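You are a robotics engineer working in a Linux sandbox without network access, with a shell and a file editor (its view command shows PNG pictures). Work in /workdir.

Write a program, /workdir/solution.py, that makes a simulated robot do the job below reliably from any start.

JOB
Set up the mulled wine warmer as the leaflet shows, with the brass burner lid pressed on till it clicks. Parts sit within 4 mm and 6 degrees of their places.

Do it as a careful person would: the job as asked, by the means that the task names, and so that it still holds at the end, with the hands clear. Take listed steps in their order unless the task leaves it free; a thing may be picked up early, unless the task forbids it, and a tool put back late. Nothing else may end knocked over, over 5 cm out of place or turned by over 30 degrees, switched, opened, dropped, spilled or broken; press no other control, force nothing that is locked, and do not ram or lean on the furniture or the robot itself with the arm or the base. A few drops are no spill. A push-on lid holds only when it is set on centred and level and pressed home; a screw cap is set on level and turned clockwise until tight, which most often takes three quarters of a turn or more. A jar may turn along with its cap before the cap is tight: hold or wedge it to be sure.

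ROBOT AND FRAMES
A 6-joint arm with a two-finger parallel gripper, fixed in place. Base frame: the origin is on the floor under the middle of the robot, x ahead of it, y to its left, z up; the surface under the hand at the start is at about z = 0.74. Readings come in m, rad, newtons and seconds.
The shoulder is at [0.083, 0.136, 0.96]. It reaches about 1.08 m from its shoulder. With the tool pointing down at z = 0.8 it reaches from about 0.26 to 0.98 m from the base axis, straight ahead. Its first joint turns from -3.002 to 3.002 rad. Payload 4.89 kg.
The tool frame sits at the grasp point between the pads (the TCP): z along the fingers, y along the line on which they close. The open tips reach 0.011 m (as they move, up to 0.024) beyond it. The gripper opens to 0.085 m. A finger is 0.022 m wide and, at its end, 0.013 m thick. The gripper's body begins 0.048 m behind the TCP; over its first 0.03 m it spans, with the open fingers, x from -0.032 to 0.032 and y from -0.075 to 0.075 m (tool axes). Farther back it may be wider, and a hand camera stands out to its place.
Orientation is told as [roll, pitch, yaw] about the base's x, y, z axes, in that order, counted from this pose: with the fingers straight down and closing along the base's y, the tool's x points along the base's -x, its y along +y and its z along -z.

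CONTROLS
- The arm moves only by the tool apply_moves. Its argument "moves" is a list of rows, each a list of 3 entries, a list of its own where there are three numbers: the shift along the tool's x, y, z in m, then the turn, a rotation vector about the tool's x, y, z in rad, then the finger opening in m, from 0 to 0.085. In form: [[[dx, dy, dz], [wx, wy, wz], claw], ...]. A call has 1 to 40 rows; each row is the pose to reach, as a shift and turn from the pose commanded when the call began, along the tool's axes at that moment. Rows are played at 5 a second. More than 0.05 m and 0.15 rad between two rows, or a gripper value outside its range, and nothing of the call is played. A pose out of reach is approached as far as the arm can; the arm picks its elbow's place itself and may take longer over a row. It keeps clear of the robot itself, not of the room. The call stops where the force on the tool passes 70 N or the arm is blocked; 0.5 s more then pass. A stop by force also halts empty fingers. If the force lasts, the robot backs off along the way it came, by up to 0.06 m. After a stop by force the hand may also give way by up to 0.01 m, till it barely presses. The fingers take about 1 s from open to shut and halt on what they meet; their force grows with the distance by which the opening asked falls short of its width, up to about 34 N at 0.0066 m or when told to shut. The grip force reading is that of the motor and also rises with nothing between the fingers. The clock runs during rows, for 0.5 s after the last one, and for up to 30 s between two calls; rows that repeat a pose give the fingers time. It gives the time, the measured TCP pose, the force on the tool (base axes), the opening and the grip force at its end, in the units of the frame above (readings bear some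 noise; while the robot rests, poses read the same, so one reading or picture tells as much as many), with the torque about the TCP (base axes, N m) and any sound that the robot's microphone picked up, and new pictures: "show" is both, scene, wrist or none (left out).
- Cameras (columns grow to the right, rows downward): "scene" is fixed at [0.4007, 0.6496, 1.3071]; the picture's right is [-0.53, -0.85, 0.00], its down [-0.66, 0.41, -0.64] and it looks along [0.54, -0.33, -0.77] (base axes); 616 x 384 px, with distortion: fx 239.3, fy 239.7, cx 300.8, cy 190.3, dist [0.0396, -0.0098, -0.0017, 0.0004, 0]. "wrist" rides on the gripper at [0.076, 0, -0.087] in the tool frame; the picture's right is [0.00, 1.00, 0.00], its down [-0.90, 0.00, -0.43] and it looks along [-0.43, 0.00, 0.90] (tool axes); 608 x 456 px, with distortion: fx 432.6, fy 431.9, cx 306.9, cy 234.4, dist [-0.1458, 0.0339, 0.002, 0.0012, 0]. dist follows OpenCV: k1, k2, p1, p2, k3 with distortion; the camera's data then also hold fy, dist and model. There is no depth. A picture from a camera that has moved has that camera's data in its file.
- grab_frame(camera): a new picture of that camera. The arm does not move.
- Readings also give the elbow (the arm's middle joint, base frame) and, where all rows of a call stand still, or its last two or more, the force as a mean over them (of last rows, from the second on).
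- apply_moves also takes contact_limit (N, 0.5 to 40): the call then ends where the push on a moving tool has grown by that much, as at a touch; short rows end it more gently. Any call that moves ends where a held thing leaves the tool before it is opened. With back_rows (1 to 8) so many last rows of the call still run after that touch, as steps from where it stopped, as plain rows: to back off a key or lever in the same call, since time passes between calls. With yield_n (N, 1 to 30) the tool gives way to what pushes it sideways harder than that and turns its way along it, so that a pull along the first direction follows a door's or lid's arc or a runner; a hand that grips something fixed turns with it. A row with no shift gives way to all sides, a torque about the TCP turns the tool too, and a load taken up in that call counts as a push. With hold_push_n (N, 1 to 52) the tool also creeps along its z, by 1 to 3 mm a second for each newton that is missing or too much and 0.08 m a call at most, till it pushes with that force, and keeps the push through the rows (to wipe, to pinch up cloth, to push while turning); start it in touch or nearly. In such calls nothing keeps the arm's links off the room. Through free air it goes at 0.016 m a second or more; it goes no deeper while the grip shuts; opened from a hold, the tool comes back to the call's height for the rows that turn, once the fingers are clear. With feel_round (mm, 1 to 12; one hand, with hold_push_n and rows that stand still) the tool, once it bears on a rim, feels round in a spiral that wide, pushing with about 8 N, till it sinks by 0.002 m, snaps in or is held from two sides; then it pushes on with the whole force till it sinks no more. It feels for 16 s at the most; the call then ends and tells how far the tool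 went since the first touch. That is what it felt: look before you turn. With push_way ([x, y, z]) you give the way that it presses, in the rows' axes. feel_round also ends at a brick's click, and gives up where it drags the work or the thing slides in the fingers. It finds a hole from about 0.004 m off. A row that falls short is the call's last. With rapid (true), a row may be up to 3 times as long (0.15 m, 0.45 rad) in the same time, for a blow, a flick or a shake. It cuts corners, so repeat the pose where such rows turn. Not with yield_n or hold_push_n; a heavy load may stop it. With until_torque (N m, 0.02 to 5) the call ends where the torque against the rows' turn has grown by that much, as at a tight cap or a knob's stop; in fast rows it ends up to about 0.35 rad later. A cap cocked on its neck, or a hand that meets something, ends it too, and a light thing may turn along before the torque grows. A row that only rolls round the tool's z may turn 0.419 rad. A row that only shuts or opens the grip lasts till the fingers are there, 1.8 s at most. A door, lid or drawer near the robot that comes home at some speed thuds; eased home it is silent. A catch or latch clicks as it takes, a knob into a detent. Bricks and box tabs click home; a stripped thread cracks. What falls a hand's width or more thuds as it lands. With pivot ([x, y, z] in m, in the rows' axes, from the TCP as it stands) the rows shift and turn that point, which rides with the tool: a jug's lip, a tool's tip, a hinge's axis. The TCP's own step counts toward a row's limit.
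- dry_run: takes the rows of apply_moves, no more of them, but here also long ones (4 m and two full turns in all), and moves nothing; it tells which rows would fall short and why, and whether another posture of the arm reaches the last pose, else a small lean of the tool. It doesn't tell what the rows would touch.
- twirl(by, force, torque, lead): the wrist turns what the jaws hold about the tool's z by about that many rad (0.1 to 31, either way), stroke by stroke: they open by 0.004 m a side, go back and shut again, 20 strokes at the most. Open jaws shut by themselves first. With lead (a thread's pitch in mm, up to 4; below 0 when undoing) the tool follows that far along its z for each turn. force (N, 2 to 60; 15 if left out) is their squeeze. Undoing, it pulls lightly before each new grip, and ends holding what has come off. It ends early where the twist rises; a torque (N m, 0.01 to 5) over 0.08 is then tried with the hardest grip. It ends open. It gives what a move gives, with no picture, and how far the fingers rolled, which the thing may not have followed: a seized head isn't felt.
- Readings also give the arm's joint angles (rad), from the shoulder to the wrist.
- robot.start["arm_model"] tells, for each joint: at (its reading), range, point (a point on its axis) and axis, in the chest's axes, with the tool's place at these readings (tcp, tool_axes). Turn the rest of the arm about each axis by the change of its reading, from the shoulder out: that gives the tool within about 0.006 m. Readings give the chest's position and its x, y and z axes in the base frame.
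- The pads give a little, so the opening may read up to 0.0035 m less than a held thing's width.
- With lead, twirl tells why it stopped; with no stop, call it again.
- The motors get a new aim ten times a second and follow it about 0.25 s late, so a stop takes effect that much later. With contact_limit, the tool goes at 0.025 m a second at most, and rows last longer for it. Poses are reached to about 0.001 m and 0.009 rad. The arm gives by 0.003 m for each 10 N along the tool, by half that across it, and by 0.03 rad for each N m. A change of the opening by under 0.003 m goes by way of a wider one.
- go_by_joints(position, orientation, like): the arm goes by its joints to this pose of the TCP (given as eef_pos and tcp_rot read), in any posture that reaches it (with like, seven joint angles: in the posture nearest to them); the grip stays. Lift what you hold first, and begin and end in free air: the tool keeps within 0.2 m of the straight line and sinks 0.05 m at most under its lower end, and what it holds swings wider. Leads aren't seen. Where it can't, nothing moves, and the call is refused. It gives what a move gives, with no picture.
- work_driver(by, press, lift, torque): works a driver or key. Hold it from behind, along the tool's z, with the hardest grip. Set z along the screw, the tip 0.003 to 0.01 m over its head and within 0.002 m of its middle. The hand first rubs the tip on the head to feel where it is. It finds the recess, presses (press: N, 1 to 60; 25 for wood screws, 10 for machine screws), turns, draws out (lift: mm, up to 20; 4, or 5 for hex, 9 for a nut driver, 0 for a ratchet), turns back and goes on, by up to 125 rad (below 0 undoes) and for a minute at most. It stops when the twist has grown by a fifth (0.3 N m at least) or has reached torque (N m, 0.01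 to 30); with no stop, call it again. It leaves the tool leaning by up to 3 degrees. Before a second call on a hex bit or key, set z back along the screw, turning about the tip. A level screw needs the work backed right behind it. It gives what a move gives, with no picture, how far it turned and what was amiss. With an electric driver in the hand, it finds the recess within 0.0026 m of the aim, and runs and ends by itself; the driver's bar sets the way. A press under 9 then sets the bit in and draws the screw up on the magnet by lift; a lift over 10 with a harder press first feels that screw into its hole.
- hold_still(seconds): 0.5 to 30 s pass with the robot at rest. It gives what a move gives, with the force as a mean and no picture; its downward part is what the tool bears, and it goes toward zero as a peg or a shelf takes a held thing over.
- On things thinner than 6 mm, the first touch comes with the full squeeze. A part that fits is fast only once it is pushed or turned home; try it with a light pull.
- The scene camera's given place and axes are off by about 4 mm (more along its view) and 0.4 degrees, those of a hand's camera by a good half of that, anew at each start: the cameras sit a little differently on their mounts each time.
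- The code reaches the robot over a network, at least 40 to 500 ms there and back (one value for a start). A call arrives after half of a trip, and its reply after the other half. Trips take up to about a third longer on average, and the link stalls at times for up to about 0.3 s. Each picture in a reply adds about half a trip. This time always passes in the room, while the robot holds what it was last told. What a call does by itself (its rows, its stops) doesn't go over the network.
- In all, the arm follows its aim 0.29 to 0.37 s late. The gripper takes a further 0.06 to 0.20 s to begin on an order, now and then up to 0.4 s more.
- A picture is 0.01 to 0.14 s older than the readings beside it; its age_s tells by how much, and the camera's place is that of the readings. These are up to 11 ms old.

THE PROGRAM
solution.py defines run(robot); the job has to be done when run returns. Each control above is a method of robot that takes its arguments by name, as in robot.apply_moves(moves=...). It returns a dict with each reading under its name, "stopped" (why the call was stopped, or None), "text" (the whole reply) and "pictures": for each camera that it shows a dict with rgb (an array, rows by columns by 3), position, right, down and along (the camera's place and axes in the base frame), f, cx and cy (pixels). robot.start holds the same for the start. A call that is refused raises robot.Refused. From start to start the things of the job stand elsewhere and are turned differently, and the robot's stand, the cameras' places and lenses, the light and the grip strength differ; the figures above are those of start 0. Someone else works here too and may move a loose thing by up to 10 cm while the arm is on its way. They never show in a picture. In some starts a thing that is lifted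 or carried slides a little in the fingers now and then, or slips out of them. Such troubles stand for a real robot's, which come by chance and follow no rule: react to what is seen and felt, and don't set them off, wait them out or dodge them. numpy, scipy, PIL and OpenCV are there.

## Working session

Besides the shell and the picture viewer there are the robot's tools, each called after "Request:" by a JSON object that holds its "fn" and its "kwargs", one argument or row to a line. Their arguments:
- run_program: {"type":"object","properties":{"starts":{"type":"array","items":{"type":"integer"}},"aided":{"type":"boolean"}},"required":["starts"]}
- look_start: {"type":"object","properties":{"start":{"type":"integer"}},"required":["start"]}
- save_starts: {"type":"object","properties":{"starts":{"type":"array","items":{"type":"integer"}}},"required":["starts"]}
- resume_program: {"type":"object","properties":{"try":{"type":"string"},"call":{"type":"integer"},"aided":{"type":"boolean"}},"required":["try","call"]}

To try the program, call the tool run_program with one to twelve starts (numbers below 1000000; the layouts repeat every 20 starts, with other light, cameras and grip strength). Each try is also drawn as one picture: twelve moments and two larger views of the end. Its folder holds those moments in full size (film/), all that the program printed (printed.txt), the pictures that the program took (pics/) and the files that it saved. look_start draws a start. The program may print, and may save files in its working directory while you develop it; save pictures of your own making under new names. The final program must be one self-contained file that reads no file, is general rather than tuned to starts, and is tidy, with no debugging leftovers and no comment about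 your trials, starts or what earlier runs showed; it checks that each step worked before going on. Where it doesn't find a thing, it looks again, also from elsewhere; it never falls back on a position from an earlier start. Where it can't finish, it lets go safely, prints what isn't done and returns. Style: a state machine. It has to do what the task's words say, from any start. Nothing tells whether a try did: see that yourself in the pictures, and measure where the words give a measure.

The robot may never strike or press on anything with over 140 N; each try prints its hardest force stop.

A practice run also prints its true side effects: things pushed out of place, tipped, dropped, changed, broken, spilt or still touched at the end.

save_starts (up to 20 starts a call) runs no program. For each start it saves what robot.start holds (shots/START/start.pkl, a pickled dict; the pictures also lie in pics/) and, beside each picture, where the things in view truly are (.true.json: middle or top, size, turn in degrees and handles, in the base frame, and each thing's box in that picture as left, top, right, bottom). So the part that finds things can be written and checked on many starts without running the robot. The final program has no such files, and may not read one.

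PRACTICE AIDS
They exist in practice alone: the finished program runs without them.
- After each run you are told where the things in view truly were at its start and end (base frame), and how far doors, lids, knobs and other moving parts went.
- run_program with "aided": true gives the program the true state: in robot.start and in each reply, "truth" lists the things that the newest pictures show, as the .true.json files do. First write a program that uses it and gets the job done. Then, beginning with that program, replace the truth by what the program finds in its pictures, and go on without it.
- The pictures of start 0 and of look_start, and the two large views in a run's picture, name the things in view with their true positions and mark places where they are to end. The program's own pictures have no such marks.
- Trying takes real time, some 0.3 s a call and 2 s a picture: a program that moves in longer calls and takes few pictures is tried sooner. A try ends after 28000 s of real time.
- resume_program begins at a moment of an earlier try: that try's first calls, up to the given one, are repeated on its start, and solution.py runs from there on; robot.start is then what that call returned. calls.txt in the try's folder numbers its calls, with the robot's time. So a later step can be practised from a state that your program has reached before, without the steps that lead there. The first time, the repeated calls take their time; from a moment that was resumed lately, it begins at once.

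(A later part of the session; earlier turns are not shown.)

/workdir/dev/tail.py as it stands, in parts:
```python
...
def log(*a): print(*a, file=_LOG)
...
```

Request:
{"fn": "run_program", "kwargs": {
  "starts": [0,12,13,14],
  "aided": true
}}

```text
start 0: the program ran to its end; ended at 371 s after 192 calls; force stops 0; side effects: none; picture: runs/011_start0/film.png
truly, at the start (base frame, m): iron warmer stand middle [0.527, 0.148, 0.825], turned 91.0 degrees; fuel cup middle [0.633, -0.074, 0.757], turned 119.0 degrees; copper kettle middle [0.571, 0.544, 0.784], turned 140.0 degrees; spice basket middle [0.543, 0.0, 0.769], turned 68.0 degrees; sugar cradle middle [0.69, -0.226, 0.748], turned -43.0 degrees; sugar loaf middle [0.713, 0.119, 0.791], turned -86.0 degrees; brass burner lid middle [0.399, 0.03, 0.751], turned 148.0 degrees
truly, at the end (base frame, m): iron warmer stand middle [0.527, 0.148, 0.825], turned 91.0 degrees; fuel cup middle [0.528, 0.148, 0.767], turned -167.0 degrees; copper kettle middle [0.526, 0.149, 0.857], turned -89.0 degrees; spice basket middle [0.526, 0.149, 0.846], turned 92.0 degrees; sugar cradle middle [0.526, 0.15, 0.902], turned 91.0 degrees; sugar loaf middle [0.527, 0.149, 0.947], turned -82.0 degrees
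The basket has moved.
The fingers didn't shut on the basket as they should.
The mulled wine warmer is set up.

start 12: the program ran to its end; ended at 442 s after 240 calls; force stops 0; side effects: none; picture: runs/011_start12/film.png
truly, at the start (base frame, m): iron warmer stand middle [0.596, 0.26, 0.825], turned -87.0 degrees; fuel cup middle [0.532, -0.082, 0.757], turned -64.0 degrees; copper kettle middle [0.55, 0.494, 0.784], turned 9.0 degrees; spice basket middle [0.646, -0.128, 0.769], turned -76.0 degrees; sugar cradle middle [0.44, 0.084, 0.748], turned -179.0 degrees; sugar loaf middle [0.636, 0.064, 0.791], turned 166.0 degrees; brass burner lid middle [0.472, 0.193, 0.751], turned 39.0 degrees
truly, at the end (base frame, m): iron warmer stand middle [0.596, 0.26, 0.825], turned -87.0 degrees; fuel cup middle [0.596, 0.26, 0.767], turned 2.0 degrees; copper kettle middle [0.596, 0.261, 0.857], turned 93.0 degrees; spice basket middle [0.597, 0.262, 0.846], turned -18.0 degrees; sugar cradle middle [0.596, 0.261, 0.902], turned -87.0 degrees; sugar loaf middle [0.596, 0.261, 0.947], turned -151.0 degrees
The cup didn't go into its seat.
The kettle didn't go into its seat.
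The basket didn't go into its seat.
The fingers didn't shut on the cradle as they should.
The cradle has moved.
The stand isn't where it was.
The stand isn't where it was.
The cradle didn't go into its seat.
The stand isn't where it was.
The cradle didn't go into its seat.
The stand isn't where it was.
The mulled wine warmer is set up.

start 13: the program ran to its end; ended at 267 s after 114 calls; force stops 0; side effects: ww kettle is still touched; picture: runs/011_start13/film.png
truly, at the start (base frame, m): iron warmer stand middle [0.546, -0.286, 0.825], turned 139.0 degrees; fuel cup middle [0.764, -0.372, 0.757], turned 25.0 degrees; copper kettle middle [1.011, -0.195, 0.784], turned -32.0 degrees; spice basket middle [0.438, -0.658, 0.769], turned 172.0 degrees; sugar cradle middle [0.647, -0.485, 0.748], turned -89.0 degrees; sugar loaf middle [0.39, -0.582, 0.791], turned -119.0 degrees; brass burner lid middle [0.359, -0.402, 0.751], turned -141.0 degrees
truly, at the end (base frame, m): iron warmer stand middle [0.546, -0.286, 0.825], turned 139.0 degrees; fuel cup middle [0.547, -0.287, 0.767], turned -24.0 degrees; copper kettle middle [0.548, -0.29, 0.98], turned -43.0 degrees; spice basket middle [0.438, -0.658, 0.769], turned 172.0 degrees; sugar cradle middle [0.647, -0.485, 0.748], turned -89.0 degrees; sugar loaf middle [0.39, -0.582, 0.791], turned -119.0 degrees; brass burner lid middle [0.547, -0.287, 0.789], turned -70.0 degrees
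The stand isn't where it was.
The stand isn't where it was.
The stand isn't where it was.
The stand isn't where it was.
The stand isn't where it was.
The stand isn't where it was.
The stand isn't where it was.
The stand isn't where it was.
The stand isn't where it was.
Not done: the kettle in the forks; the spice basket in the kettle's ring; the sugar cradle across the kettle; the sugar loaf in the cradle.

start 14: the program ran to its end; ended at 418 s after 237 calls; force stops 0; side effects: ww cradle is still touched; picture: runs/011_start14/film.png
truly, at the start (base frame, m): iron warmer stand middle [0.47, -0.342, 0.825], turned 133.0 degrees; fuel cup middle [0.278, -0.586, 0.757], turned -168.0 degrees; copper kettle middle [0.69, -0.204, 0.784], turned 145.0 degrees; spice basket middle [0.432, -0.704, 0.769], turned 139.0 degrees; sugar cradle middle [0.449, -0.566, 0.748], turned -31.0 degrees; sugar loaf middle [0.336, -0.731, 0.791], turned 37.0 degrees; brass burner lid middle [0.556, -0.805, 0.751], turned 24.0 degrees
truly, at the end (base frame, m): iron warmer stand middle [0.47, -0.342, 0.825], turned 133.0 degrees; copper kettle middle [0.47, -0.344, 0.857], turned 134.0 degrees; spice basket middle [0.47, -0.345, 0.846], turned 113.0 degrees; sugar cradle middle [0.47, -0.342, 0.992], turned -50.0 degrees; sugar loaf middle [0.336, -0.731, 0.791], turned 37.0 degrees; leaflet middle [0.774, -0.603, 0.873], turned -148.0 degrees
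The lid needs a better hold.
The lid slipped out of the fingers.
The basket didn't go into its seat.
The basket didn't go into its seat.
The basket didn't go into its seat.
The stand isn't where it was.
The stand isn't where it was.
The cradle didn't go into its seat.
The cradle didn't go into its seat.
The cradle didn't go into its seat.
The stand isn't where it was.
The cradle didn't go into its seat.
The cradle didn't go into its seat.
The stand isn't where it was.
Not done: the sugar cradle across the kettle; the sugar loaf in the cradle.
```

```bash
cd /workdir/runs && grep -v -E "settle (leaflet)" 011_start0/log.txt | sed -n '/== approach cup/,$p' | grep -E "==|!!|HELD|FOLLOW|CHECKED|contact|hold_push|mount|settle (stand|kettle)" | cut -c1-215 | head -90; grep mount 011_*/log.txt | cut -c1-130
```

```text
== approach cup call 39 cpu 37
   FOLLOW cup True [632.2 -73.7 740. ] yaw 6.5 tilt 0.0  TRUE [0.633, -0.074] foot 0.74 yaw 119.0 tilt 0
   FOLLOW cup True [632.1 -73.6 740. ] yaw 4.3 tilt 0.0  TRUE [0.633, -0.074] foot 0.74 yaw 119.0 tilt 0
== grasp cup call 43 cpu 38
   #44 apply_moves n=15 {'contact_limit': 6} t=107.0 p=[0.6318, -0.0732, 0.7754] r=[-0.002, 0.0, -0.449] F=[-0.1, -0.1, -0.4] op=0.0723   
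   HELD cup [-1.2 -0.3 36. ] world [632.8 -74.7 803.9] yaw 4.3 tilt 0.7  TRUE [0.633, -0.075] foot 0.804 yaw 119.0 tilt 0
== carry cup call 47 cpu 38
   HELD cup [-1.3  0.2 35.8] world [526.7 149.6 939.7] yaw 76.2 tilt 0.3  TRUE [0.527, 0.149] foot 0.94 yaw -170.0 tilt 1
      settle stand 1 0.99 [525.9 148.3 740. ] yaw 90.9 tilt 0.0
== seat cup call 49 cpu 39
   HELD cup [-1.5  0.2 36.1] world [526.8 148.3 768.2] yaw 75.7 tilt 0.2  TRUE [0.527, 0.148] foot 0.768 yaw -170.0 tilt 1
   #57 apply_moves n=9 {'contact_limit': 3.5} t=127.1 p=[0.5251, 0.147, 0.786] r=[0.002, 0.009, 0.798] F=[0.1, -0.3, 1.1] op=0.0476 STOP stopped in row 8: the force on the tool changed by as much as was asked; the c
== check cup call 57 cpu 39
   CHECKED cup [525.  148.1 750. ] yaw 77.1 tilt 0.0  TRUE [0.526, 0.148] foot 0.75 yaw -170.0 tilt 0
== approach lid call 61 cpu 39
   FOLLOW lid True [397.5  30.1 740. ] yaw 1.8 tilt 0.0  TRUE [0.399, 0.03] foot 0.74 yaw 148.0 tilt 0
   FOLLOW lid True [397.6  30.2 740. ] yaw 3.5 tilt 0.0  TRUE [0.399, 0.03] foot 0.74 yaw 148.0 tilt 0
== grasp lid call 65 cpu 40
   #66 apply_moves n=14 {'contact_limit': 6} t=141.9 p=[0.3973, 0.031, 0.776] r=[-0.005, 0.0, -0.206] F=[0.5, 0.7, -1.0] op=0.055   
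   HELD lid [-0.3 -0.1 36.1] world [398.2  30.5 805.2] yaw 3.8 tilt 0.7  TRUE [0.399, 0.03] foot 0.805 yaw 148.0 tilt 0
== carry lid call 73 cpu 40
   HELD lid [-0.8  0.3 35.6] world [525.2 150.3 939.7] yaw 60.8 tilt 0.3  TRUE [0.526, 0.151] foot 0.939 yaw -155.0 tilt 1
      settle stand 1 0.99 [526.  148.4 740. ] yaw 90.9 tilt 0.0
== seat lid call 75 cpu 41
   HELD lid [-0.5  0.3 35.1] world [524.9 149.1 795.6] yaw 60.7 tilt 0.6  TRUE [0.526, 0.15] foot 0.794 yaw -155.0 tilt 1
   #80 apply_moves n=8 {'contact_limit': 3.5} t=161.4 p=[0.5258, 0.1476, 0.8153] r=[-0.005, 0.01, 0.792] F=[-0.4, -0.1, 1.5] op=0.0314 STOP stopped in row 6: the force on the tool changed by as much as was asked; th
== press lid call 80 cpu 41
   #81 apply_moves n=15 {'hold_push_n': 45} t=165.1 p=[0.5269, 0.1473, 0.8114] r=[-0.004, 0.004, 0.792] F=[-5.28, 0.09, 38.42] op=0.0313  HEARD snap 
== check lid call 81 cpu 41
   CHECKED lid [527.3 148.3 778. ] yaw 59.1 tilt 0.0  TRUE [0.528, 0.148] foot 0.778 yaw -151.0 tilt 0
== approach kettle call 85 cpu 41
      settle kettle 1 0.89 [570.  544.5 740. ] yaw -40.2 tilt 0.0
      settle kettle 1 0.89 [570.  544.5 740. ] yaw -40.2 tilt 0.0
   FOLLOW kettle True [570.  544.5 740. ] yaw -40.2 tilt 0.0  TRUE [0.571, 0.544] foot 0.74 yaw 140.0 tilt 0
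      settle kettle 1 0.87 [570.1 544.9 740. ] yaw -40.2 tilt 0.0
      settle kettle 2 0.87 [570.  544.8 740. ] yaw -40.3 tilt 0.0
   FOLLOW kettle True [570.  544.8 740. ] yaw -40.3 tilt 0.0  TRUE [0.571, 0.544] foot 0.74 yaw 140.0 tilt 0
== grasp kettle call 89 cpu 42
   #90 apply_moves n=14 {'contact_limit': 6} t=182.2 p=[0.5308, 0.5002, 0.8131] r=[-0.005, 0.004, -0.702] F=[0.2, 0.1, -0.4] op=0.0289   
      settle kettle 1 0.46 [567.1 543.9 799.5] yaw -40.9 tilt 1.7
      settle kettle 1 0.47 [566.7 543.2 801.9] yaw -40.6 tilt 2.6
      settle kettle 1 0.15 [572.6 541.3 805.2] yaw -39.7 tilt 2.2
      settle kettle 1 0.52 [567.1 543.8 799.4] yaw -39.6 tilt 1.7
      settle kettle 1 0.48 [567.2 543.6 799.9] yaw -40.1 tilt 1.9
      settle kettle 1 0.20 [571.6 541.7 799.9] yaw -39.7 tilt 1.3
      settle kettle 1 0.38 [568.  544.3 796.8] yaw -39.2 tilt 0.6
      settle kettle 1 0.37 [567.4 543.1 799.7] yaw -40.9 tilt 3.3
      settle kettle 1 0.29 [570.2 540.5 798.1] yaw -40.1 tilt 2.7
      settle kettle 1 0.38 [568.1 544.4 796.2] yaw -39.6 tilt 0.5
      settle kettle 1 0.25 [569.3 541.5 791.1] yaw -40.5 tilt 4.4
      settle kettle 1 0.34 [569.5 540.3 786.7] yaw -40.1 tilt 2.4
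      settle kettle 1 0.19 [565.4 543.5 798.6] yaw -40.5 tilt 6.4
      settle kettle 1 0.11 [557.4 552.  806.3] yaw -40.3 tilt 7.0
      settle kettle 1 0.18 [564.6 543.1 802. ] yaw -39.8 tilt 6.7
      settle kettle 1 0.20 [566.3 543.6 799.3] yaw -40.6 tilt 3.5
      settle kettle 1 0.21 [558.7 552.4 799.4] yaw -40.5 tilt 7.2
      settle kettle 1 0.14 [565.5 543.9 796.3] yaw -40.3 tilt 7.5
      settle kettle 1 0.16 [560.  551.2 795.4] yaw -39.0 tilt 8.5
      settle kettle 1 0.30 [558.  552.5 794.8] yaw -39.4 tilt 7.6
      settle kettle 1 0.22 [566.1 543.5 797.8] yaw -39.3 tilt 4.7
      settle kettle 1 0.30 [559.4 550.9 794.2] yaw -38.2 tilt 7.7
      settle kettle 1 0.34 [558.  552.  794.3] yaw -38.3 tilt 7.5
      settle kettle 1 0.30 [568.6 544.6 785.3] yaw -43.5 tilt 6.6
      settle kettle 1 0.21 [575.  539.3 804.6] yaw -40.3 tilt 7.1
      settle kettle 1 0.25 [573.  540.2 802.1] yaw -41.9 tilt 6.1
      settle kettle 1 0.23 [580.3 532.1 804.1] yaw -41.2 tilt 10.8
      settle kettle 1 0.34 [575.4 538.8 801.7] yaw -42.3 tilt 6.7
      settle kettle 1 0.22 [572.4 539.6 802.4] yaw -43.1 tilt 8.2
      settle kettle 1 0.24 [578.  536.5 800.7] yaw -40.5 tilt 7.5
      settle kettle 1 0.14 [575.2 538.2 798.6] yaw -40.4 tilt 6.6
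      settle kettle 1 0.12 [573.1 540.3 795.2] yaw -39.3 tilt 8.3
      settle kettle 1 0.23 [578.4 535.3 795.7] yaw -40.9 tilt 7.4
      settle kettle 1 0.12 [576.5 536.8 790.8] yaw -40.8 tilt 7.9
      settle kettle 1 0.15 [572.6 540.6 789. ] yaw -40.2 tilt 8.3
      settle kettle 1 0.25 [577.7 534.2 795.4] yaw -40.0 tilt 7.9
      settle kettle 1 0.04 [552.7 558.5 807.7] yaw -40.0 tilt 17.0
      settle kettle 1 0.06 [551.8 559.6 809.4] yaw -39.8 tilt 15.1
      settle kettle 1 0.04 [555.2 555.5 809.1] yaw -39.6 tilt 16.3
      settle kettle 1 0.03 [554.3 555.8 803.5] yaw -40.2 tilt 14.7
      settle kettle 1 0.05 [548.5 561.4 801.3] yaw -39.7 tilt 17.4
      settle kettle 1 0.04 [554.7 554.  801.9] yaw -39.8 tilt 16.8
      settle kettle 1 0.04 [554.4 557.2 798. ] yaw -39.9 tilt 15.7
      settle kettle 1 0.09 [549.  561.2 796. ] yaw -40.0 tilt 17.7
      settle kettle 1 0.02 [554.7 556.3 797.8] yaw -39.9 tilt 17.4
      settle kettle 1 0.12 [554.9 557.7 792.8] yaw -41.1 tilt 15.3
      settle kettle 1 0.11 [550.  559.1 794.3] yaw -39.9 tilt 15.6
      settle kettle 1 0.02 [555.9 554.7 791.9] yaw -40.0 tilt 16.6
      settle kettle 1 0.22 [585.2 530.8 810.3] yaw -41.4 tilt 16.4
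      settle kettle 1 0.14 [580.7 531.7 808.5] yaw -41.1 tilt 17.7
      settle kettle 1 0.23 [588.2 527.6 807.9] yaw -40.6 tilt 18.3
011_start0/log.txt:   mount [ 1.5 -0.7 -1.3 -6.6  0.1  0.1] {'stand': '[526.  148.5 740. ] yaw 90.9 tilt 0.0', 'leaflet': '[877.1 
011_start12/log.txt:   mount [-0.9  0.1  2.5 -1.   3.1  2.4] {'stand': '[595.3 259.4 740. ] yaw -86.7 tilt 0.0', 'leaflet': '[842.
011_start13/log.txt:   mount [ 1.5 -1.3 -1.3 -3.1 -2.3  3.5] {'stand': '[ 546.9 -286.4  740. ] yaw -40.7 tilt 0.0', 'leaflet': '[ 
011_start14/log.txt:   mount [ 0.1  1.3  0.2 -0.8 -1.1  0.8] {'stand': '[ 469.6 -342.8  740. ] yaw -46.7 tilt 0.0', 'leaflet': '[ 
```

View /workdir/runs/011_start0/film.png

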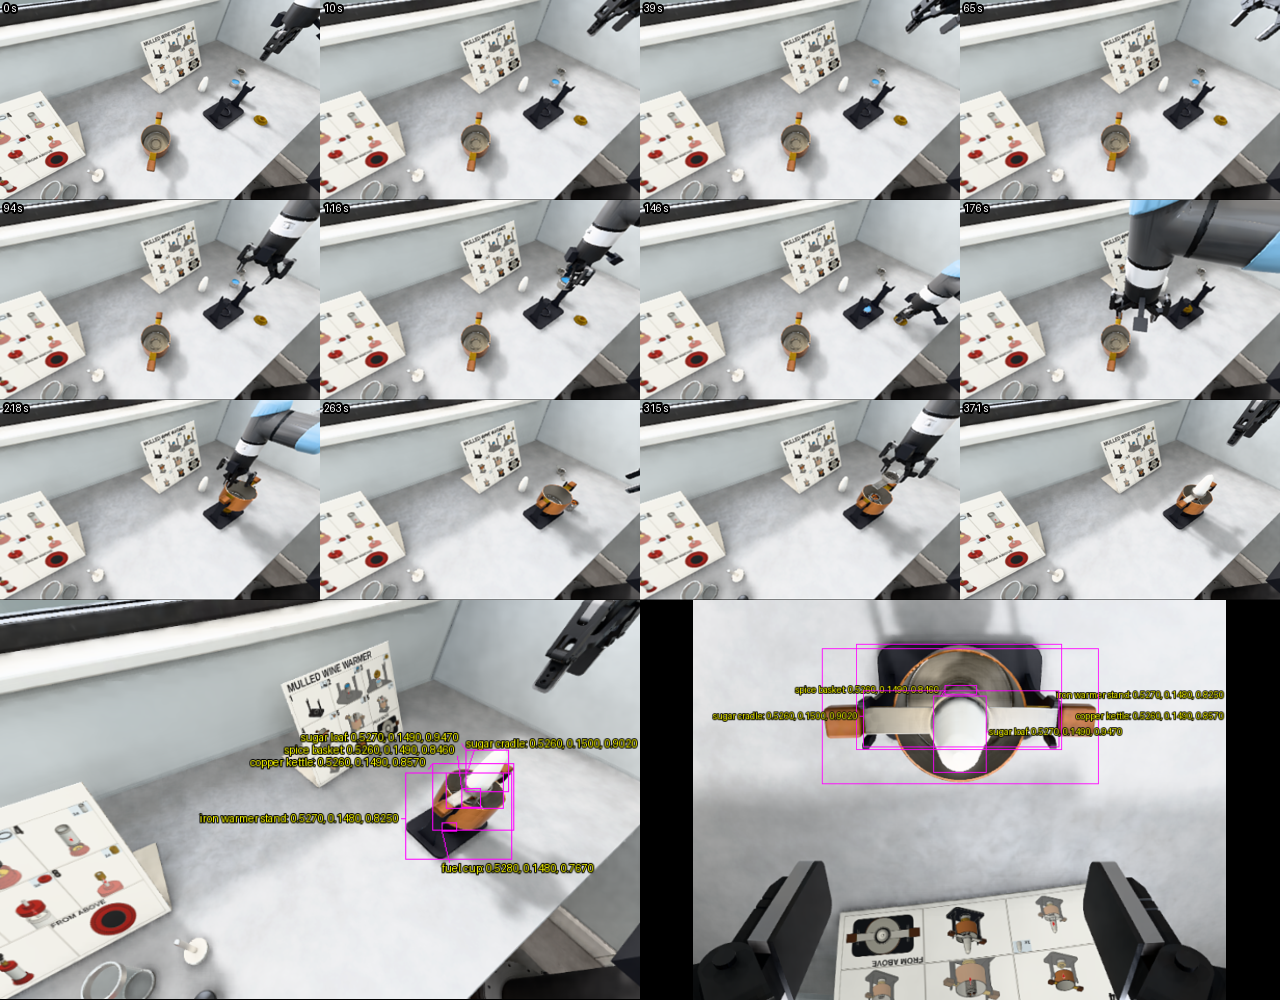

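```bash
cd /workdir && cat > lg.sh <<'EOF'
#!/bin/sh
# usage: lg.sh run from_pattern nlines
sed -n "/$2/,\$p" /workdir/runs/$1/log.txt | grep -E "==|!!|HELD|FOLLOW|CHECKED|contact|hold_push|STOP|HEARD|SHORT|NOTE" | sed -E 's/the force on the tool changed.*//; s/apply_moves //; s/ cpu [0-9]+//; s/ r=\[[^]]*\]//; s/ +/ /g; s/\.0 / /g' | cut -c1-190 | head -${3:-40}
EOF
chmod +x lg.sh; ./lg.sh 011_start0 "== grasp kettle" 32; echo; ./lg.sh 011_start12 "== seat cup" 100
```

```text
== grasp kettle call 89
 #90 n=14 {'contact_limit': 6} t=182.2 p=[0.5308, 0.5002, 0.8131] F=[0.2, 0.1, -0.4] op=0.0289 
 HELD kettle [ 1.5 57.2 77.2] world [567.1 543.8 799.4] yaw -39.6 tilt 1.7 TRUE [0.568, 0.543] foot 0.801 yaw 141 tilt 1
== carry kettle call 97
 HELD kettle [ 1. 56. 73.5] world [527.5 150.2 942.5] yaw 91.2 tilt 0.8 TRUE [0.527, 0.15] foot 0.94 yaw -89 tilt 1
== seat kettle call 99
 HELD kettle [ 0.5 55.8 73.6] world [525.8 149.8 849.8] yaw 91 tilt 0.2 TRUE [0.526, 0.15] foot 0.849 yaw -89 tilt 0
 #104 n=16 {'contact_limit': 6.0} t=223.2 p=[0.5836, 0.149, 0.8853] F=[1.7, 0.1, -3.0] op=0.0053 STOP stopped in row 15: 
== check kettle call 104
 CHECKED kettle [525.2 149. 813. ] yaw 91.1 tilt 0 TRUE [0.526, 0.149] foot 0.813 yaw -89 tilt 0
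== approach basket call 108
 FOLLOW basket True [543. 0. 740.] yaw -4.4 tilt 0 TRUE [0.543, 0.0] foot 0.74 yaw 68 tilt 0
 FOLLOW basket False [480.3 10.3 740. ] yaw -0.4 tilt 0 TRUE [0.479, 0.011] foot 0.74 yaw 62 tilt 0
!! TROUBLE The basket has moved
== approach basket call 112
 FOLLOW basket True [473.1 12. 740. ] yaw -5.4 tilt 0 TRUE [0.474, 0.012] foot 0.74 yaw 62 tilt 0
 #115 n=5 t=249 p=[0.3936, -0.0105, 0.9369] F=[0.2, -0.8, 0.8] op=0.0645 SHORT 5, 1.2545]
 FOLLOW basket True [472.9 12. 740. ] yaw 7.1 tilt 0 TRUE [0.474, 0.012] foot 0.74 yaw 62 tilt 0
== grasp basket call 116
 #117 n=32 {'contact_limit': 6} t=250.2 p=[0.3936, -0.0106, 0.9369] F=[-0.5, 0.4, 1.0] op=0.0645 SHORT 449, 1.2566]
 #118 n=5 t=251.2 p=[0.3936, -0.0106, 0.9369] F=[-0.9, -0.6, 0.4] op=0.0645 SHORT 9, 1.2566]
 #119 n=5 t=252.1 p=[0.3936, -0.0106, 0.9369] F=[0.6, 0.0, 0.0] op=0.0645 SHORT 49, 1.2566]
 #120 n=5 t=253 p=[0.3936, -0.0106, 0.9369] F=[0.2, -0.5, 0.5] op=0.0645 SHORT 49, 1.2566]
 #121 n=5 t=254 p=[0.3936, -0.0106, 0.9369] F=[1.0, -0.3, -0.6] op=0.0645 SHORT 49, 1.2566]
!! TROUBLE The fingers didn't shut on the basket as they should
== back_off basket call 123
== approach basket call 124
 FOLLOW basket True [473.5 11.8 740. ] yaw 13.7 tilt 0 TRUE [0.474, 0.012] foot 0.74 yaw 62 tilt 0
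 FOLLOW basket True [473.8 11.3 740. ] yaw 2 tilt 0 TRUE [0.474, 0.012] foot 0.74 yaw 62 tilt 0
== grasp basket call 128
 #129 n=14 {'contact_limit': 6} t=269.4 p=[0.4732, 0.0119, 0.8101] F=[-0.1, -0.1, 0.1] op=0.0637 
 HELD basket [30.4 -0.4 62.3] world [446.2 2.9 798.2] yaw 1.5 tilt 0.7 TRUE [0.447, 0.003] foot 0.798 yaw 62 tilt 0

== seat cup call 29
 HELD cup [-0.6 -0.2 36. ] world [596.6 261.2 768.5] yaw 78.5 tilt 0.2 TRUE [0.596, 0.261] foot 0.768 yaw 2 tilt 0
 #37 n=9 {'contact_limit': 3.5} t=86.2 p=[0.5943, 0.2595, 0.7923] F=[1.1, 0.4, 0.1] op=0.048 STOP stopped in row 5: 
!! TROUBLE The cup didn't go into its seat
== carry cup call 38
 HELD cup [-0.7 -0.1 36. ] world [594.9 259.9 938.9] yaw 78 tilt 0.4 TRUE [0.595, 0.26] foot 0.939 yaw 1 tilt 1
== seat cup call 40
 HELD cup [-0.7 -0.1 36.3] world [593.7 256.6 768.1] yaw 77.9 tilt 0.4 TRUE [0.593, 0.257] foot 0.768 yaw 1 tilt 0
 #47 n=9 {'contact_limit': 3.5} t=99.8 p=[0.5947, 0.2602, 0.7861] F=[0.7, -0.1, 1.4] op=0.048 STOP stopped in row 8: 
== check cup call 47
 CHECKED cup [595.7 260.1 750. ] yaw 74.7 tilt 0 TRUE [0.596, 0.261] foot 0.75 yaw 2 tilt 0
== approach lid call 51
 FOLLOW lid True [471.7 192.4 740. ] yaw -2.1 tilt 0 TRUE [0.472, 0.193] foot 0.74 yaw 39 tilt 0
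 FOLLOW lid True [471.4 192.6 740. ] yaw -7.8 tilt 0 TRUE [0.472, 0.193] foot 0.74 yaw 39 tilt 0
== grasp lid call 55
 #56 n=15 {'contact_limit': 6} t=114.7 p=[0.4719, 0.1941, 0.7748] F=[-0.3, -0.4, -0.4] op=0.0554 
 HELD lid [-0.6 0.1 36.9] world [472.7 193.3 805. ] yaw -7.6 tilt 0.3 TRUE [0.473, 0.193] foot 0.805 yaw 39 tilt 0
== carry lid call 63
 HELD lid [-0.8 -0. 36.7] world [596.6 260.8 939.7] yaw -56.6 tilt 0.2 TRUE [0.597, 0.261] foot 0.939 yaw -10 tilt 1
== seat lid call 65
 HELD lid [-0.7 -0.3 36.3] world [596.8 260.3 793.7] yaw -56.5 tilt 0.3 TRUE [0.597, 0.26] foot 0.793 yaw -10 tilt 1
 #71 n=8 {'contact_limit': 3.5} t=135.2 p=[0.5945, 0.2606, 0.8164] F=[0.2, -0.1, -0.2] op=0.0322 STOP stopped in row 6: 
== press lid call 71
 #72 n=15 {'hold_push_n': 45} t=138.9 p=[0.596, 0.2604, 0.8114] F=[-6.3, -1.22, 37.66] op=0.0322 HEARD snap 
== check lid call 72
 CHECKED lid [596.8 260.2 778. ] yaw -58.1 tilt 0 TRUE [0.596, 0.26] foot 0.778 yaw -9 tilt 0
== approach kettle call 76
 FOLLOW kettle True [550.3 493.8 740. ] yaw 9.3 tilt 0 TRUE [0.55, 0.494] foot 0.74 yaw 9 tilt 0
 FOLLOW kettle True [550.4 493.8 740. ] yaw 9.2 tilt 0 TRUE [0.55, 0.494] foot 0.74 yaw 9 tilt 0
== grasp kettle call 80
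 #81 n=14 {'contact_limit': 6} t=155.7 p=[0.5431, 0.5527, 0.8141] F=[0.3, -0.3, -0.4] op=0.029 
 HELD kettle [ 0.9 -58.4 77.5] world [548.2 495.9 802.1] yaw 10.4 tilt 1.2 TRUE [0.549, 0.497] foot 0.804 yaw 10 tilt 1
== carry kettle call 88
 HELD kettle [ 0.7 -55.8 74.8] world [592.5 258.8 940.7] yaw 93.8 tilt 2.1 TRUE [0.594, 0.259] foot 0.938 yaw 93 tilt 1
== seat kettle call 90
 HELD kettle [ 0.6 -55.4 74.9] world [595.1 258.6 848.8] yaw 93.4 tilt 0.6 TRUE [0.596, 0.26] foot 0.848 yaw 92 tilt 1
 #97 n=16 {'contact_limit': 6.0} t=197.6 p=[0.5386, 0.261, 0.9018] F=[-0.4, 0.3, -2.7] op=0.005 STOP stopped in row 9: 
!! TROUBLE The kettle didn't go into its seat
== carry kettle call 98
 HELD kettle [ 2.8 -55.9 74.5] world [595.6 256.8 940. ] yaw 91.4 tilt 3.1 TRUE [0.596, 0.26] foot 0.934 yaw 91 tilt 3
== seat kettle call 100
 HELD kettle [ 2.6 -55.9 74.2] world [595.8 258.7 849.4] yaw 92.4 tilt 0.5 TRUE [0.596, 0.259] foot 0.847 yaw 92 tilt 1
 #105 n=16 {'contact_limit': 6.0} t=220.9 p=[0.539, 0.2579, 0.886] F=[-0.7, -0.1, -4.5] op=0.005 STOP stopped in row 16: 
== check kettle call 105
 CHECKED kettle [596.6 260.9 813. ] yaw 93.4 tilt 0 TRUE [0.596, 0.261] foot 0.813 yaw 93 tilt 0
== approach basket call 109
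 FOLLOW basket True [ 645.7 -128.7 740. ] yaw -2.3 tilt 0 TRUE [0.646, -0.128] foot 0.74 yaw -76 tilt 0
 FOLLOW basket True [ 645.8 -128.7 740. ] yaw -2.6 tilt 0 TRUE [0.646, -0.128] foot 0.74 yaw -76 tilt 0
== grasp basket call 113
 #114 n=14 {'contact_limit': 6} t=238.5 p=[0.6449, -0.1282, 0.804] F=[-0.5, 0.2, 0.3] op=0.0643 
 HELD basket [ 2.5 0.2 63.1] world [ 645.3 -129.1 806.5] yaw -2.6 tilt 0.7 TRUE [0.647, -0.13] foot 0.805 yaw -76 tilt 0
== carry basket call 121
 HELD basket [ 3.5 -0.3 62.8] world [596.1 260.7 939.2] yaw 56 tilt 0.6 TRUE [0.598, 0.262] foot 0.937 yaw -17 tilt 1
== seat basket call 123
 HELD basket [ 2.9 -0.1 63.2] world [596. 262.3 838.1] yaw 56 tilt 0.2 TRUE [0.597, 0.263] foot 0.836 yaw -17 tilt 1
 #131 n=10 {'contact_limit': 3.5} t=261.6 p=[0.5979, 0.2615, 0.8872] F=[0.5, -0.3, 0.2] op=0.0399 STOP stopped in row 5: 
!! TROUBLE The basket didn't go into its seat
== carry basket call 132
 HELD basket [ 3.7 0.1 62.5] world [596.1 258.9 941.8] yaw 56.4 tilt 0.8 TRUE [0.598, 0.261] foot 0.94 yaw -17 tilt 0
== seat basket call 134
 HELD basket [ 2.6 -0.4 63.3] world [598.9 260.1 837.7] yaw 55.8 tilt 0.7 TRUE [0.599, 0.261] foot 0.836 yaw -18 tilt 1
 #142 n=10 {'contact_limit': 3.5} t=275.3 p=[0.5977, 0.2621, 0.8816] F=[-0.2, 0.7, -0.1] op=0.0399 STOP stopped in row 8: 
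== check basket call 142
 CHECKED basket [597.3 261.6 817. ] yaw 57.1 tilt 0 TRUE [0.597, 0.262] foot 0.817 yaw -18 tilt 0
== approach cradle call 146
 FOLLOW cradle True [440.3 84.2 740. ] yaw 0.7 tilt 0 TRUE [0.44, 0.084] foot 0.74 yaw -179 tilt 0
 FOLLOW cradle True [440.1 84.1 740. ] yaw 0.8 tilt 0 TRUE [0.44, 0.084] foot 0.74 yaw -179 tilt 0
== grasp cradle call 150
 #151 n=14 {'contact_limit': 6} t=290.8 p=[0.4385, 0.0848, 0.7632] F=[0.3, -0.8, -0.6] op=0.0791 
!! TROUBLE The fingers didn't shut on the cradle as they should
== back_off cradle call 157
== approach cradle call 158
 FOLLOW cradle False [425.5 166.9 740. ] yaw 0.6 tilt 0 TRUE [0.426, 0.167] foot 0.74 yaw -179 tilt 0
!! TROUBLE The cradle has moved
== approach cradle call 160
 FOLLOW cradle True [425.7 166.5 740. ] yaw 0.6 tilt 0 TRUE [0.426, 0.167] foot 0.74 yaw -179 tilt 0
 FOLLOW cradle True [425.6 166.5 740. ] yaw 0.7 tilt 0 TRUE [0.426, 0.167] foot 0.74 yaw -179 tilt 0
== grasp cradle call 164
 #165 n=14 {'contact_limit': 6} t=312.6 p=[0.4252, 0.1666, 0.7642] F=[0.3, 0.2, -0.3] op=0.0794 
 HELD cradle [ 1.2 -0.2 24.6] world [424.4 166.6 805.7] yaw 0.8 tilt 0.9 TRUE [0.425, 0.167] foot 0.805 yaw -179 tilt 0
== carry cradle call 172
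 HELD cradle [ 2.3 -0. 24.1] world [594.8 258.4 983.6] yaw 93.3 tilt 0.6 TRUE [0.595, 0.26] foot 0.981 yaw -87 tilt 1
!! TROUBLE The stand isn't where it was
== refind_stand cradle call 174
== carry cradle call 176
 HELD cradle [ 2. -0.1 24. ] world [592.9 260. 982.3] yaw 93.4 tilt 0.3 TRUE [0.593, 0.261] foot 0.979 yaw -87 tilt 1
!! TROUBLE The stand isn't where it was
== refind_stand cradle call 178
== carry cradle call 180
 HELD cradle [ 2.1 -0.1 23.8] world [594.6 261.1 984. ] yaw 93.1 tilt 0.1 TRUE [0.594, 0.263] foot 0.981 yaw -87 tilt 1
== seat cradle call 182
 HELD cradle [ 2.3 0. 24. ] world [594.2 261. 919.4] yaw 93.1 tilt 0.1 TRUE [0.594, 0.262] foot 0.917 yaw -87 tilt 1
 #188 n=13 {'contact_limit': 3.5} t=356.3 p=[0.5948, 0.2629, 0.923] F=[0.5, 0.2, -0.5] op=0.0547 STOP stopped in row 9: 
!! TROUBLE The cradle didn't go into its seat
== carry cradle call 189
 HELD cradle [ 1.9 0. 24.4] world [596. 260.9 981.6] yaw 93.6 tilt 2 TRUE [0.596, 0.262] foot 0.976 yaw -87 tilt 3
!! TROUBLE The stand isn't where it was
== refind_stand cradle call 191
== carry cradle call 193
 HELD cradle [ 1.6 -0.2 24.3] world [593.4 263.1 981.2] yaw 93.4 tilt 0.2 TRUE [0.593, 0.264] foot 0.979 yaw -87 tilt 1
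```

```bash
cd /workdir && ls && wc -l src/*.py dev/*.py && cat build.sh lg.sh && cat src/a_base.py src/b_arm.py
```

```text
__pycache__
build.sh
dev
devlib.py
ex1.py
ex2.py
ex3.py
ex4.py
ex5.py
ex6.py
flip.py
lg.sh
mont.py
pics
runs
shots
solution.py
src
start0
   96 src/a_base.py
  110 src/b_arm.py
  135 src/c_shapes.py
  316 src/d_vision.py
   57 src/e_finder.py
  116 src/f_plan.py
  398 src/g_job.py
    9 dev/cal.py
   33 dev/ds.py
   29 dev/f1.py
   39 dev/f2.py
   38 dev/m1.py
   12 dev/m2.py
    8 dev/m3.py
   15 dev/m4.py
   11 dev/m5.py
   78 dev/meas.py
   56 dev/pfit.py
    6 dev/snapper.py
   16 dev/t1.py
   15 dev/t2.py
   23 dev/t3.py
   13 dev/t4.py
   17 dev/t5.py
   12 dev/t6.py
   53 dev/tail.py
   17 dev/v1.py
   10 dev/v2.py
 1738 total
#!/bin/sh
cd /workdir; if [ "$1" = final ]; then cat src/[a-g]_*.py > solution.py; else cat src/[a-g]_*.py dev/tail.py > solution.py; fi
python3 -m py_compile solution.py
#!/bin/sh
# usage: lg.sh run from_pattern nlines
sed -n "/$2/,\$p" /workdir/runs/$1/log.txt | grep -E "==|!!|HELD|FOLLOW|CHECKED|contact|hold_push|STOP|HEARD|SHORT|NOTE" | sed -E 's/the force on the tool changed.*//; s/apply_moves //; s/ cpu [0-9]+//; s/ r=\[[^]]*\]//; s/ +/ /g; s/\.0 / /g' | cut -c1-190 | head -${3:-40}
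"""Sets up the mulled wine warmer in the order that its leaflet gives.

The fuel cup goes into the stand's ring, the burner lid is pressed onto the cup,
the kettle hangs in the forks, the spice basket goes into the kettle, the cradle
lies across the kettle and the sugar loaf stands in the cradle.

Things are found by fitting models of their shapes to the pictures. A state
machine (class Job) takes each part through look, grasp, carry, seat and check.
Lengths are in metres, angles in radians, poses are 4 x 4 matrices.
"""
from dataclasses import dataclass, field

import cv2
import numpy as np
from scipy.ndimage import map_coordinates, maximum_filter
from scipy.spatial.transform import Rotation

TABLE = 0.74
OPEN = 0.085
UP = np.array([0.0, 0.0, 1.0])
FINGERS_DOWN = np.diag([-1.0, 1.0, -1.0])


# ---------------------------------------------------------------- poses

def rigid(position=(0, 0, 0), rotation=None):
    pose = np.eye(4)
    pose[:3, 3] = position
    if rotation is not None:
        pose[:3, :3] = rotation
    return pose


def turn(vector):
    return cv2.Rodrigues(np.array(vector, float))[0]


def rotvec(rotation):
    return Rotation.from_matrix(rotation).as_rotvec()


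def level(position, yaw=0.0):
    return rigid(position, turn(yaw * UP))


def hand_at(position, yaw, lean=0.0):
    """The tool pointing down, its camera looking toward yaw; lean lifts the view."""
    return rigid(position, turn(yaw * UP) @ turn([0, -lean, 0]) @ FINGERS_DOWN)


def shifted(pose, by):
    return rigid(by) @ pose


def moved(pose, six):
    """A pose shifted along, and turned about, the base's axes."""
    return rigid(place(pose) + six[:3], turn(six[3:6]) @ pose[:3, :3])


def inverse(pose):
    return rigid(-pose[:3, :3].T @ pose[:3, 3], pose[:3, :3].T)


def apply(pose, points):
    return points @ pose[:3, :3].T + pose[:3, 3]


def place(pose):
    return pose[:3, 3].copy()


def yaw_of(pose):
    return np.arctan2(-pose[0, 1], pose[1, 1])


def tilt_of(pose):
    return np.arccos(np.clip(pose[2, 2], -1, 1))


def wrap(angle, period=2 * np.pi):
    return (angle + period / 2) % period - period / 2


def bearing(point):
    return np.arctan2(point[1], point[0])


def heading(yaw):
    return np.array([np.cos(yaw), np.sin(yaw), 0.0])


def apart(a, b):
    """Distance between points, seen from above."""
    return np.linalg.norm(np.subtract(a, b)[..., :2], axis=-1)


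# ---------------------------------------------------------------- the arm

ARM_AXIS = np.array([0.06, 0.0, 0.96])      # the first joint's axis, at the shoulder's height
ARM_LENGTH = 0.817                          # upper arm and forearm together


def arm_bearing(point):
    """Direction of the arm's plane with the wrist at a point: the wrist is offset from it."""
    return bearing(point - ARM_AXIS) - np.arcsin(0.134 / max(apart(point, ARM_AXIS), 0.2))


def wrist_roll(pose):
    return wrap(yaw_of(pose) - arm_bearing(place(pose)))


def wrist_joints(pose):
    """The middles of the wrist's three housings, from the hand to the forearm."""
    last = place(pose) - 0.242 * pose[:3, 2]
    left = heading(arm_bearing(last) + np.pi / 2)
    back = np.cross(left, pose[:3, 2])
    middle = last + 0.1 * back / np.linalg.norm(back)
    return last, middle, middle - 0.127 * left


def stretch(pose):
    """How far the arm is stretched out; 1 with the elbow straight."""
    return np.linalg.norm(wrist_joints(pose)[2] - ARM_AXIS) / ARM_LENGTH


def within_reach(pose, most=0.985):
    """The pose, moved toward or away from the robot if the arm needs that."""
    outward = heading(bearing(place(pose) - ARM_AXIS))
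    pose = shifted(pose, outward * max(0.0, 0.27 - apart(place(pose), ARM_AXIS)))
    for _ in range(3):
        pose = shifted(pose, -outward * max(0.0, stretch(pose) - most) * ARM_LENGTH)
    return pose


def path(start, goal, step=0.035, swing=0.13):
    """Poses along a straight line; the wrist rolls the way that stays inside its range."""
    yaws = [arm_bearing(place(pose)) + wrist_roll(pose) for pose in (start, goal)]
    leans = [turn(-yaw * UP) @ pose[:3, :3] for yaw, pose in zip(yaws, (start, goal))]
    lean = rotvec(leans[1] @ leans[0].T)
    shift, spin = place(goal) - place(start), yaws[1] - yaws[0]
    count = max(1, int(np.ceil(max(np.linalg.norm(shift) / step,
                                   np.hypot(spin, np.linalg.norm(lean)) / swing))))
    return [rigid(place(start) + t * shift, turn((yaws[0] + t * spin) * UP) @ turn(t * lean) @ leans[0])
            for t in np.arange(1, count + 1) / count]


class Arm:
    """Moves the tool to poses in the base frame and keeps track of the commanded pose."""

    ROWS = 40

    def __init__(self, robot):
        self.robot = robot
        self.reading = robot.start
        self.aim = self.pose
        self.claw = OPEN
        self.heard = ""

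    @property
    def pose(self):
        rotation = Rotation.from_euler("xyz", self.reading["tcp_rot"]).as_matrix()
        return rigid(self.reading["eef_pos"], rotation @ FINGERS_DOWN)

    @property
    def opening(self):
        return self.reading["opening"]

    def rows(self, poses):
        steps = [inverse(self.aim) @ pose for pose in poses]
        return [[place(s).tolist(), rotvec(s[:3, :3]).tolist(), float(self.claw)] for s in steps]

    def play(self, poses, **options):
        """Plays the poses; tells whether all of them ran without a stop."""
        for first in range(0, len(poses), self.ROWS):
            chunk = poses[first:first + self.ROWS]
            self.reading = self.robot.apply_moves(moves=self.rows(chunk), **options)
            self.heard += str(self.reading.get("heard", ""))
            self.aim = chunk[-1]
            if self.reading["stopped"] or np.linalg.norm(place(self.aim) - place(self.pose)) > 0.008:
                self.aim = self.pose
            if self.reading["stopped"]:
                return False
        return True

    def move(self, goal, step=0.035, **options):
        poses = path(self.aim, goal, step)
        return self.play(poses + poses[-1:], **options)

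    def land(self, goal, **options):
        """Moves to a pose and corrects what the readings show to be left over."""
        done = self.move(goal, **options)
        for _ in range(4):
            shift, spin = place(goal) - place(self.pose), rotvec(goal[:3, :3] @ self.pose[:3, :3].T)
            if not done or (np.abs(shift).max() < 0.0005 and np.abs(spin).max() < 0.005):
                break
            done = self.move(moved(self.aim, 0.8 * np.concatenate([shift, spin])))
        return done

    def lift(self, height, step=0.02, **options):
        return self.move(shifted(self.aim, height * UP), step, **options)

    def grip(self, claw):
        self.claw = claw
        return self.play([self.aim] * 2)
```

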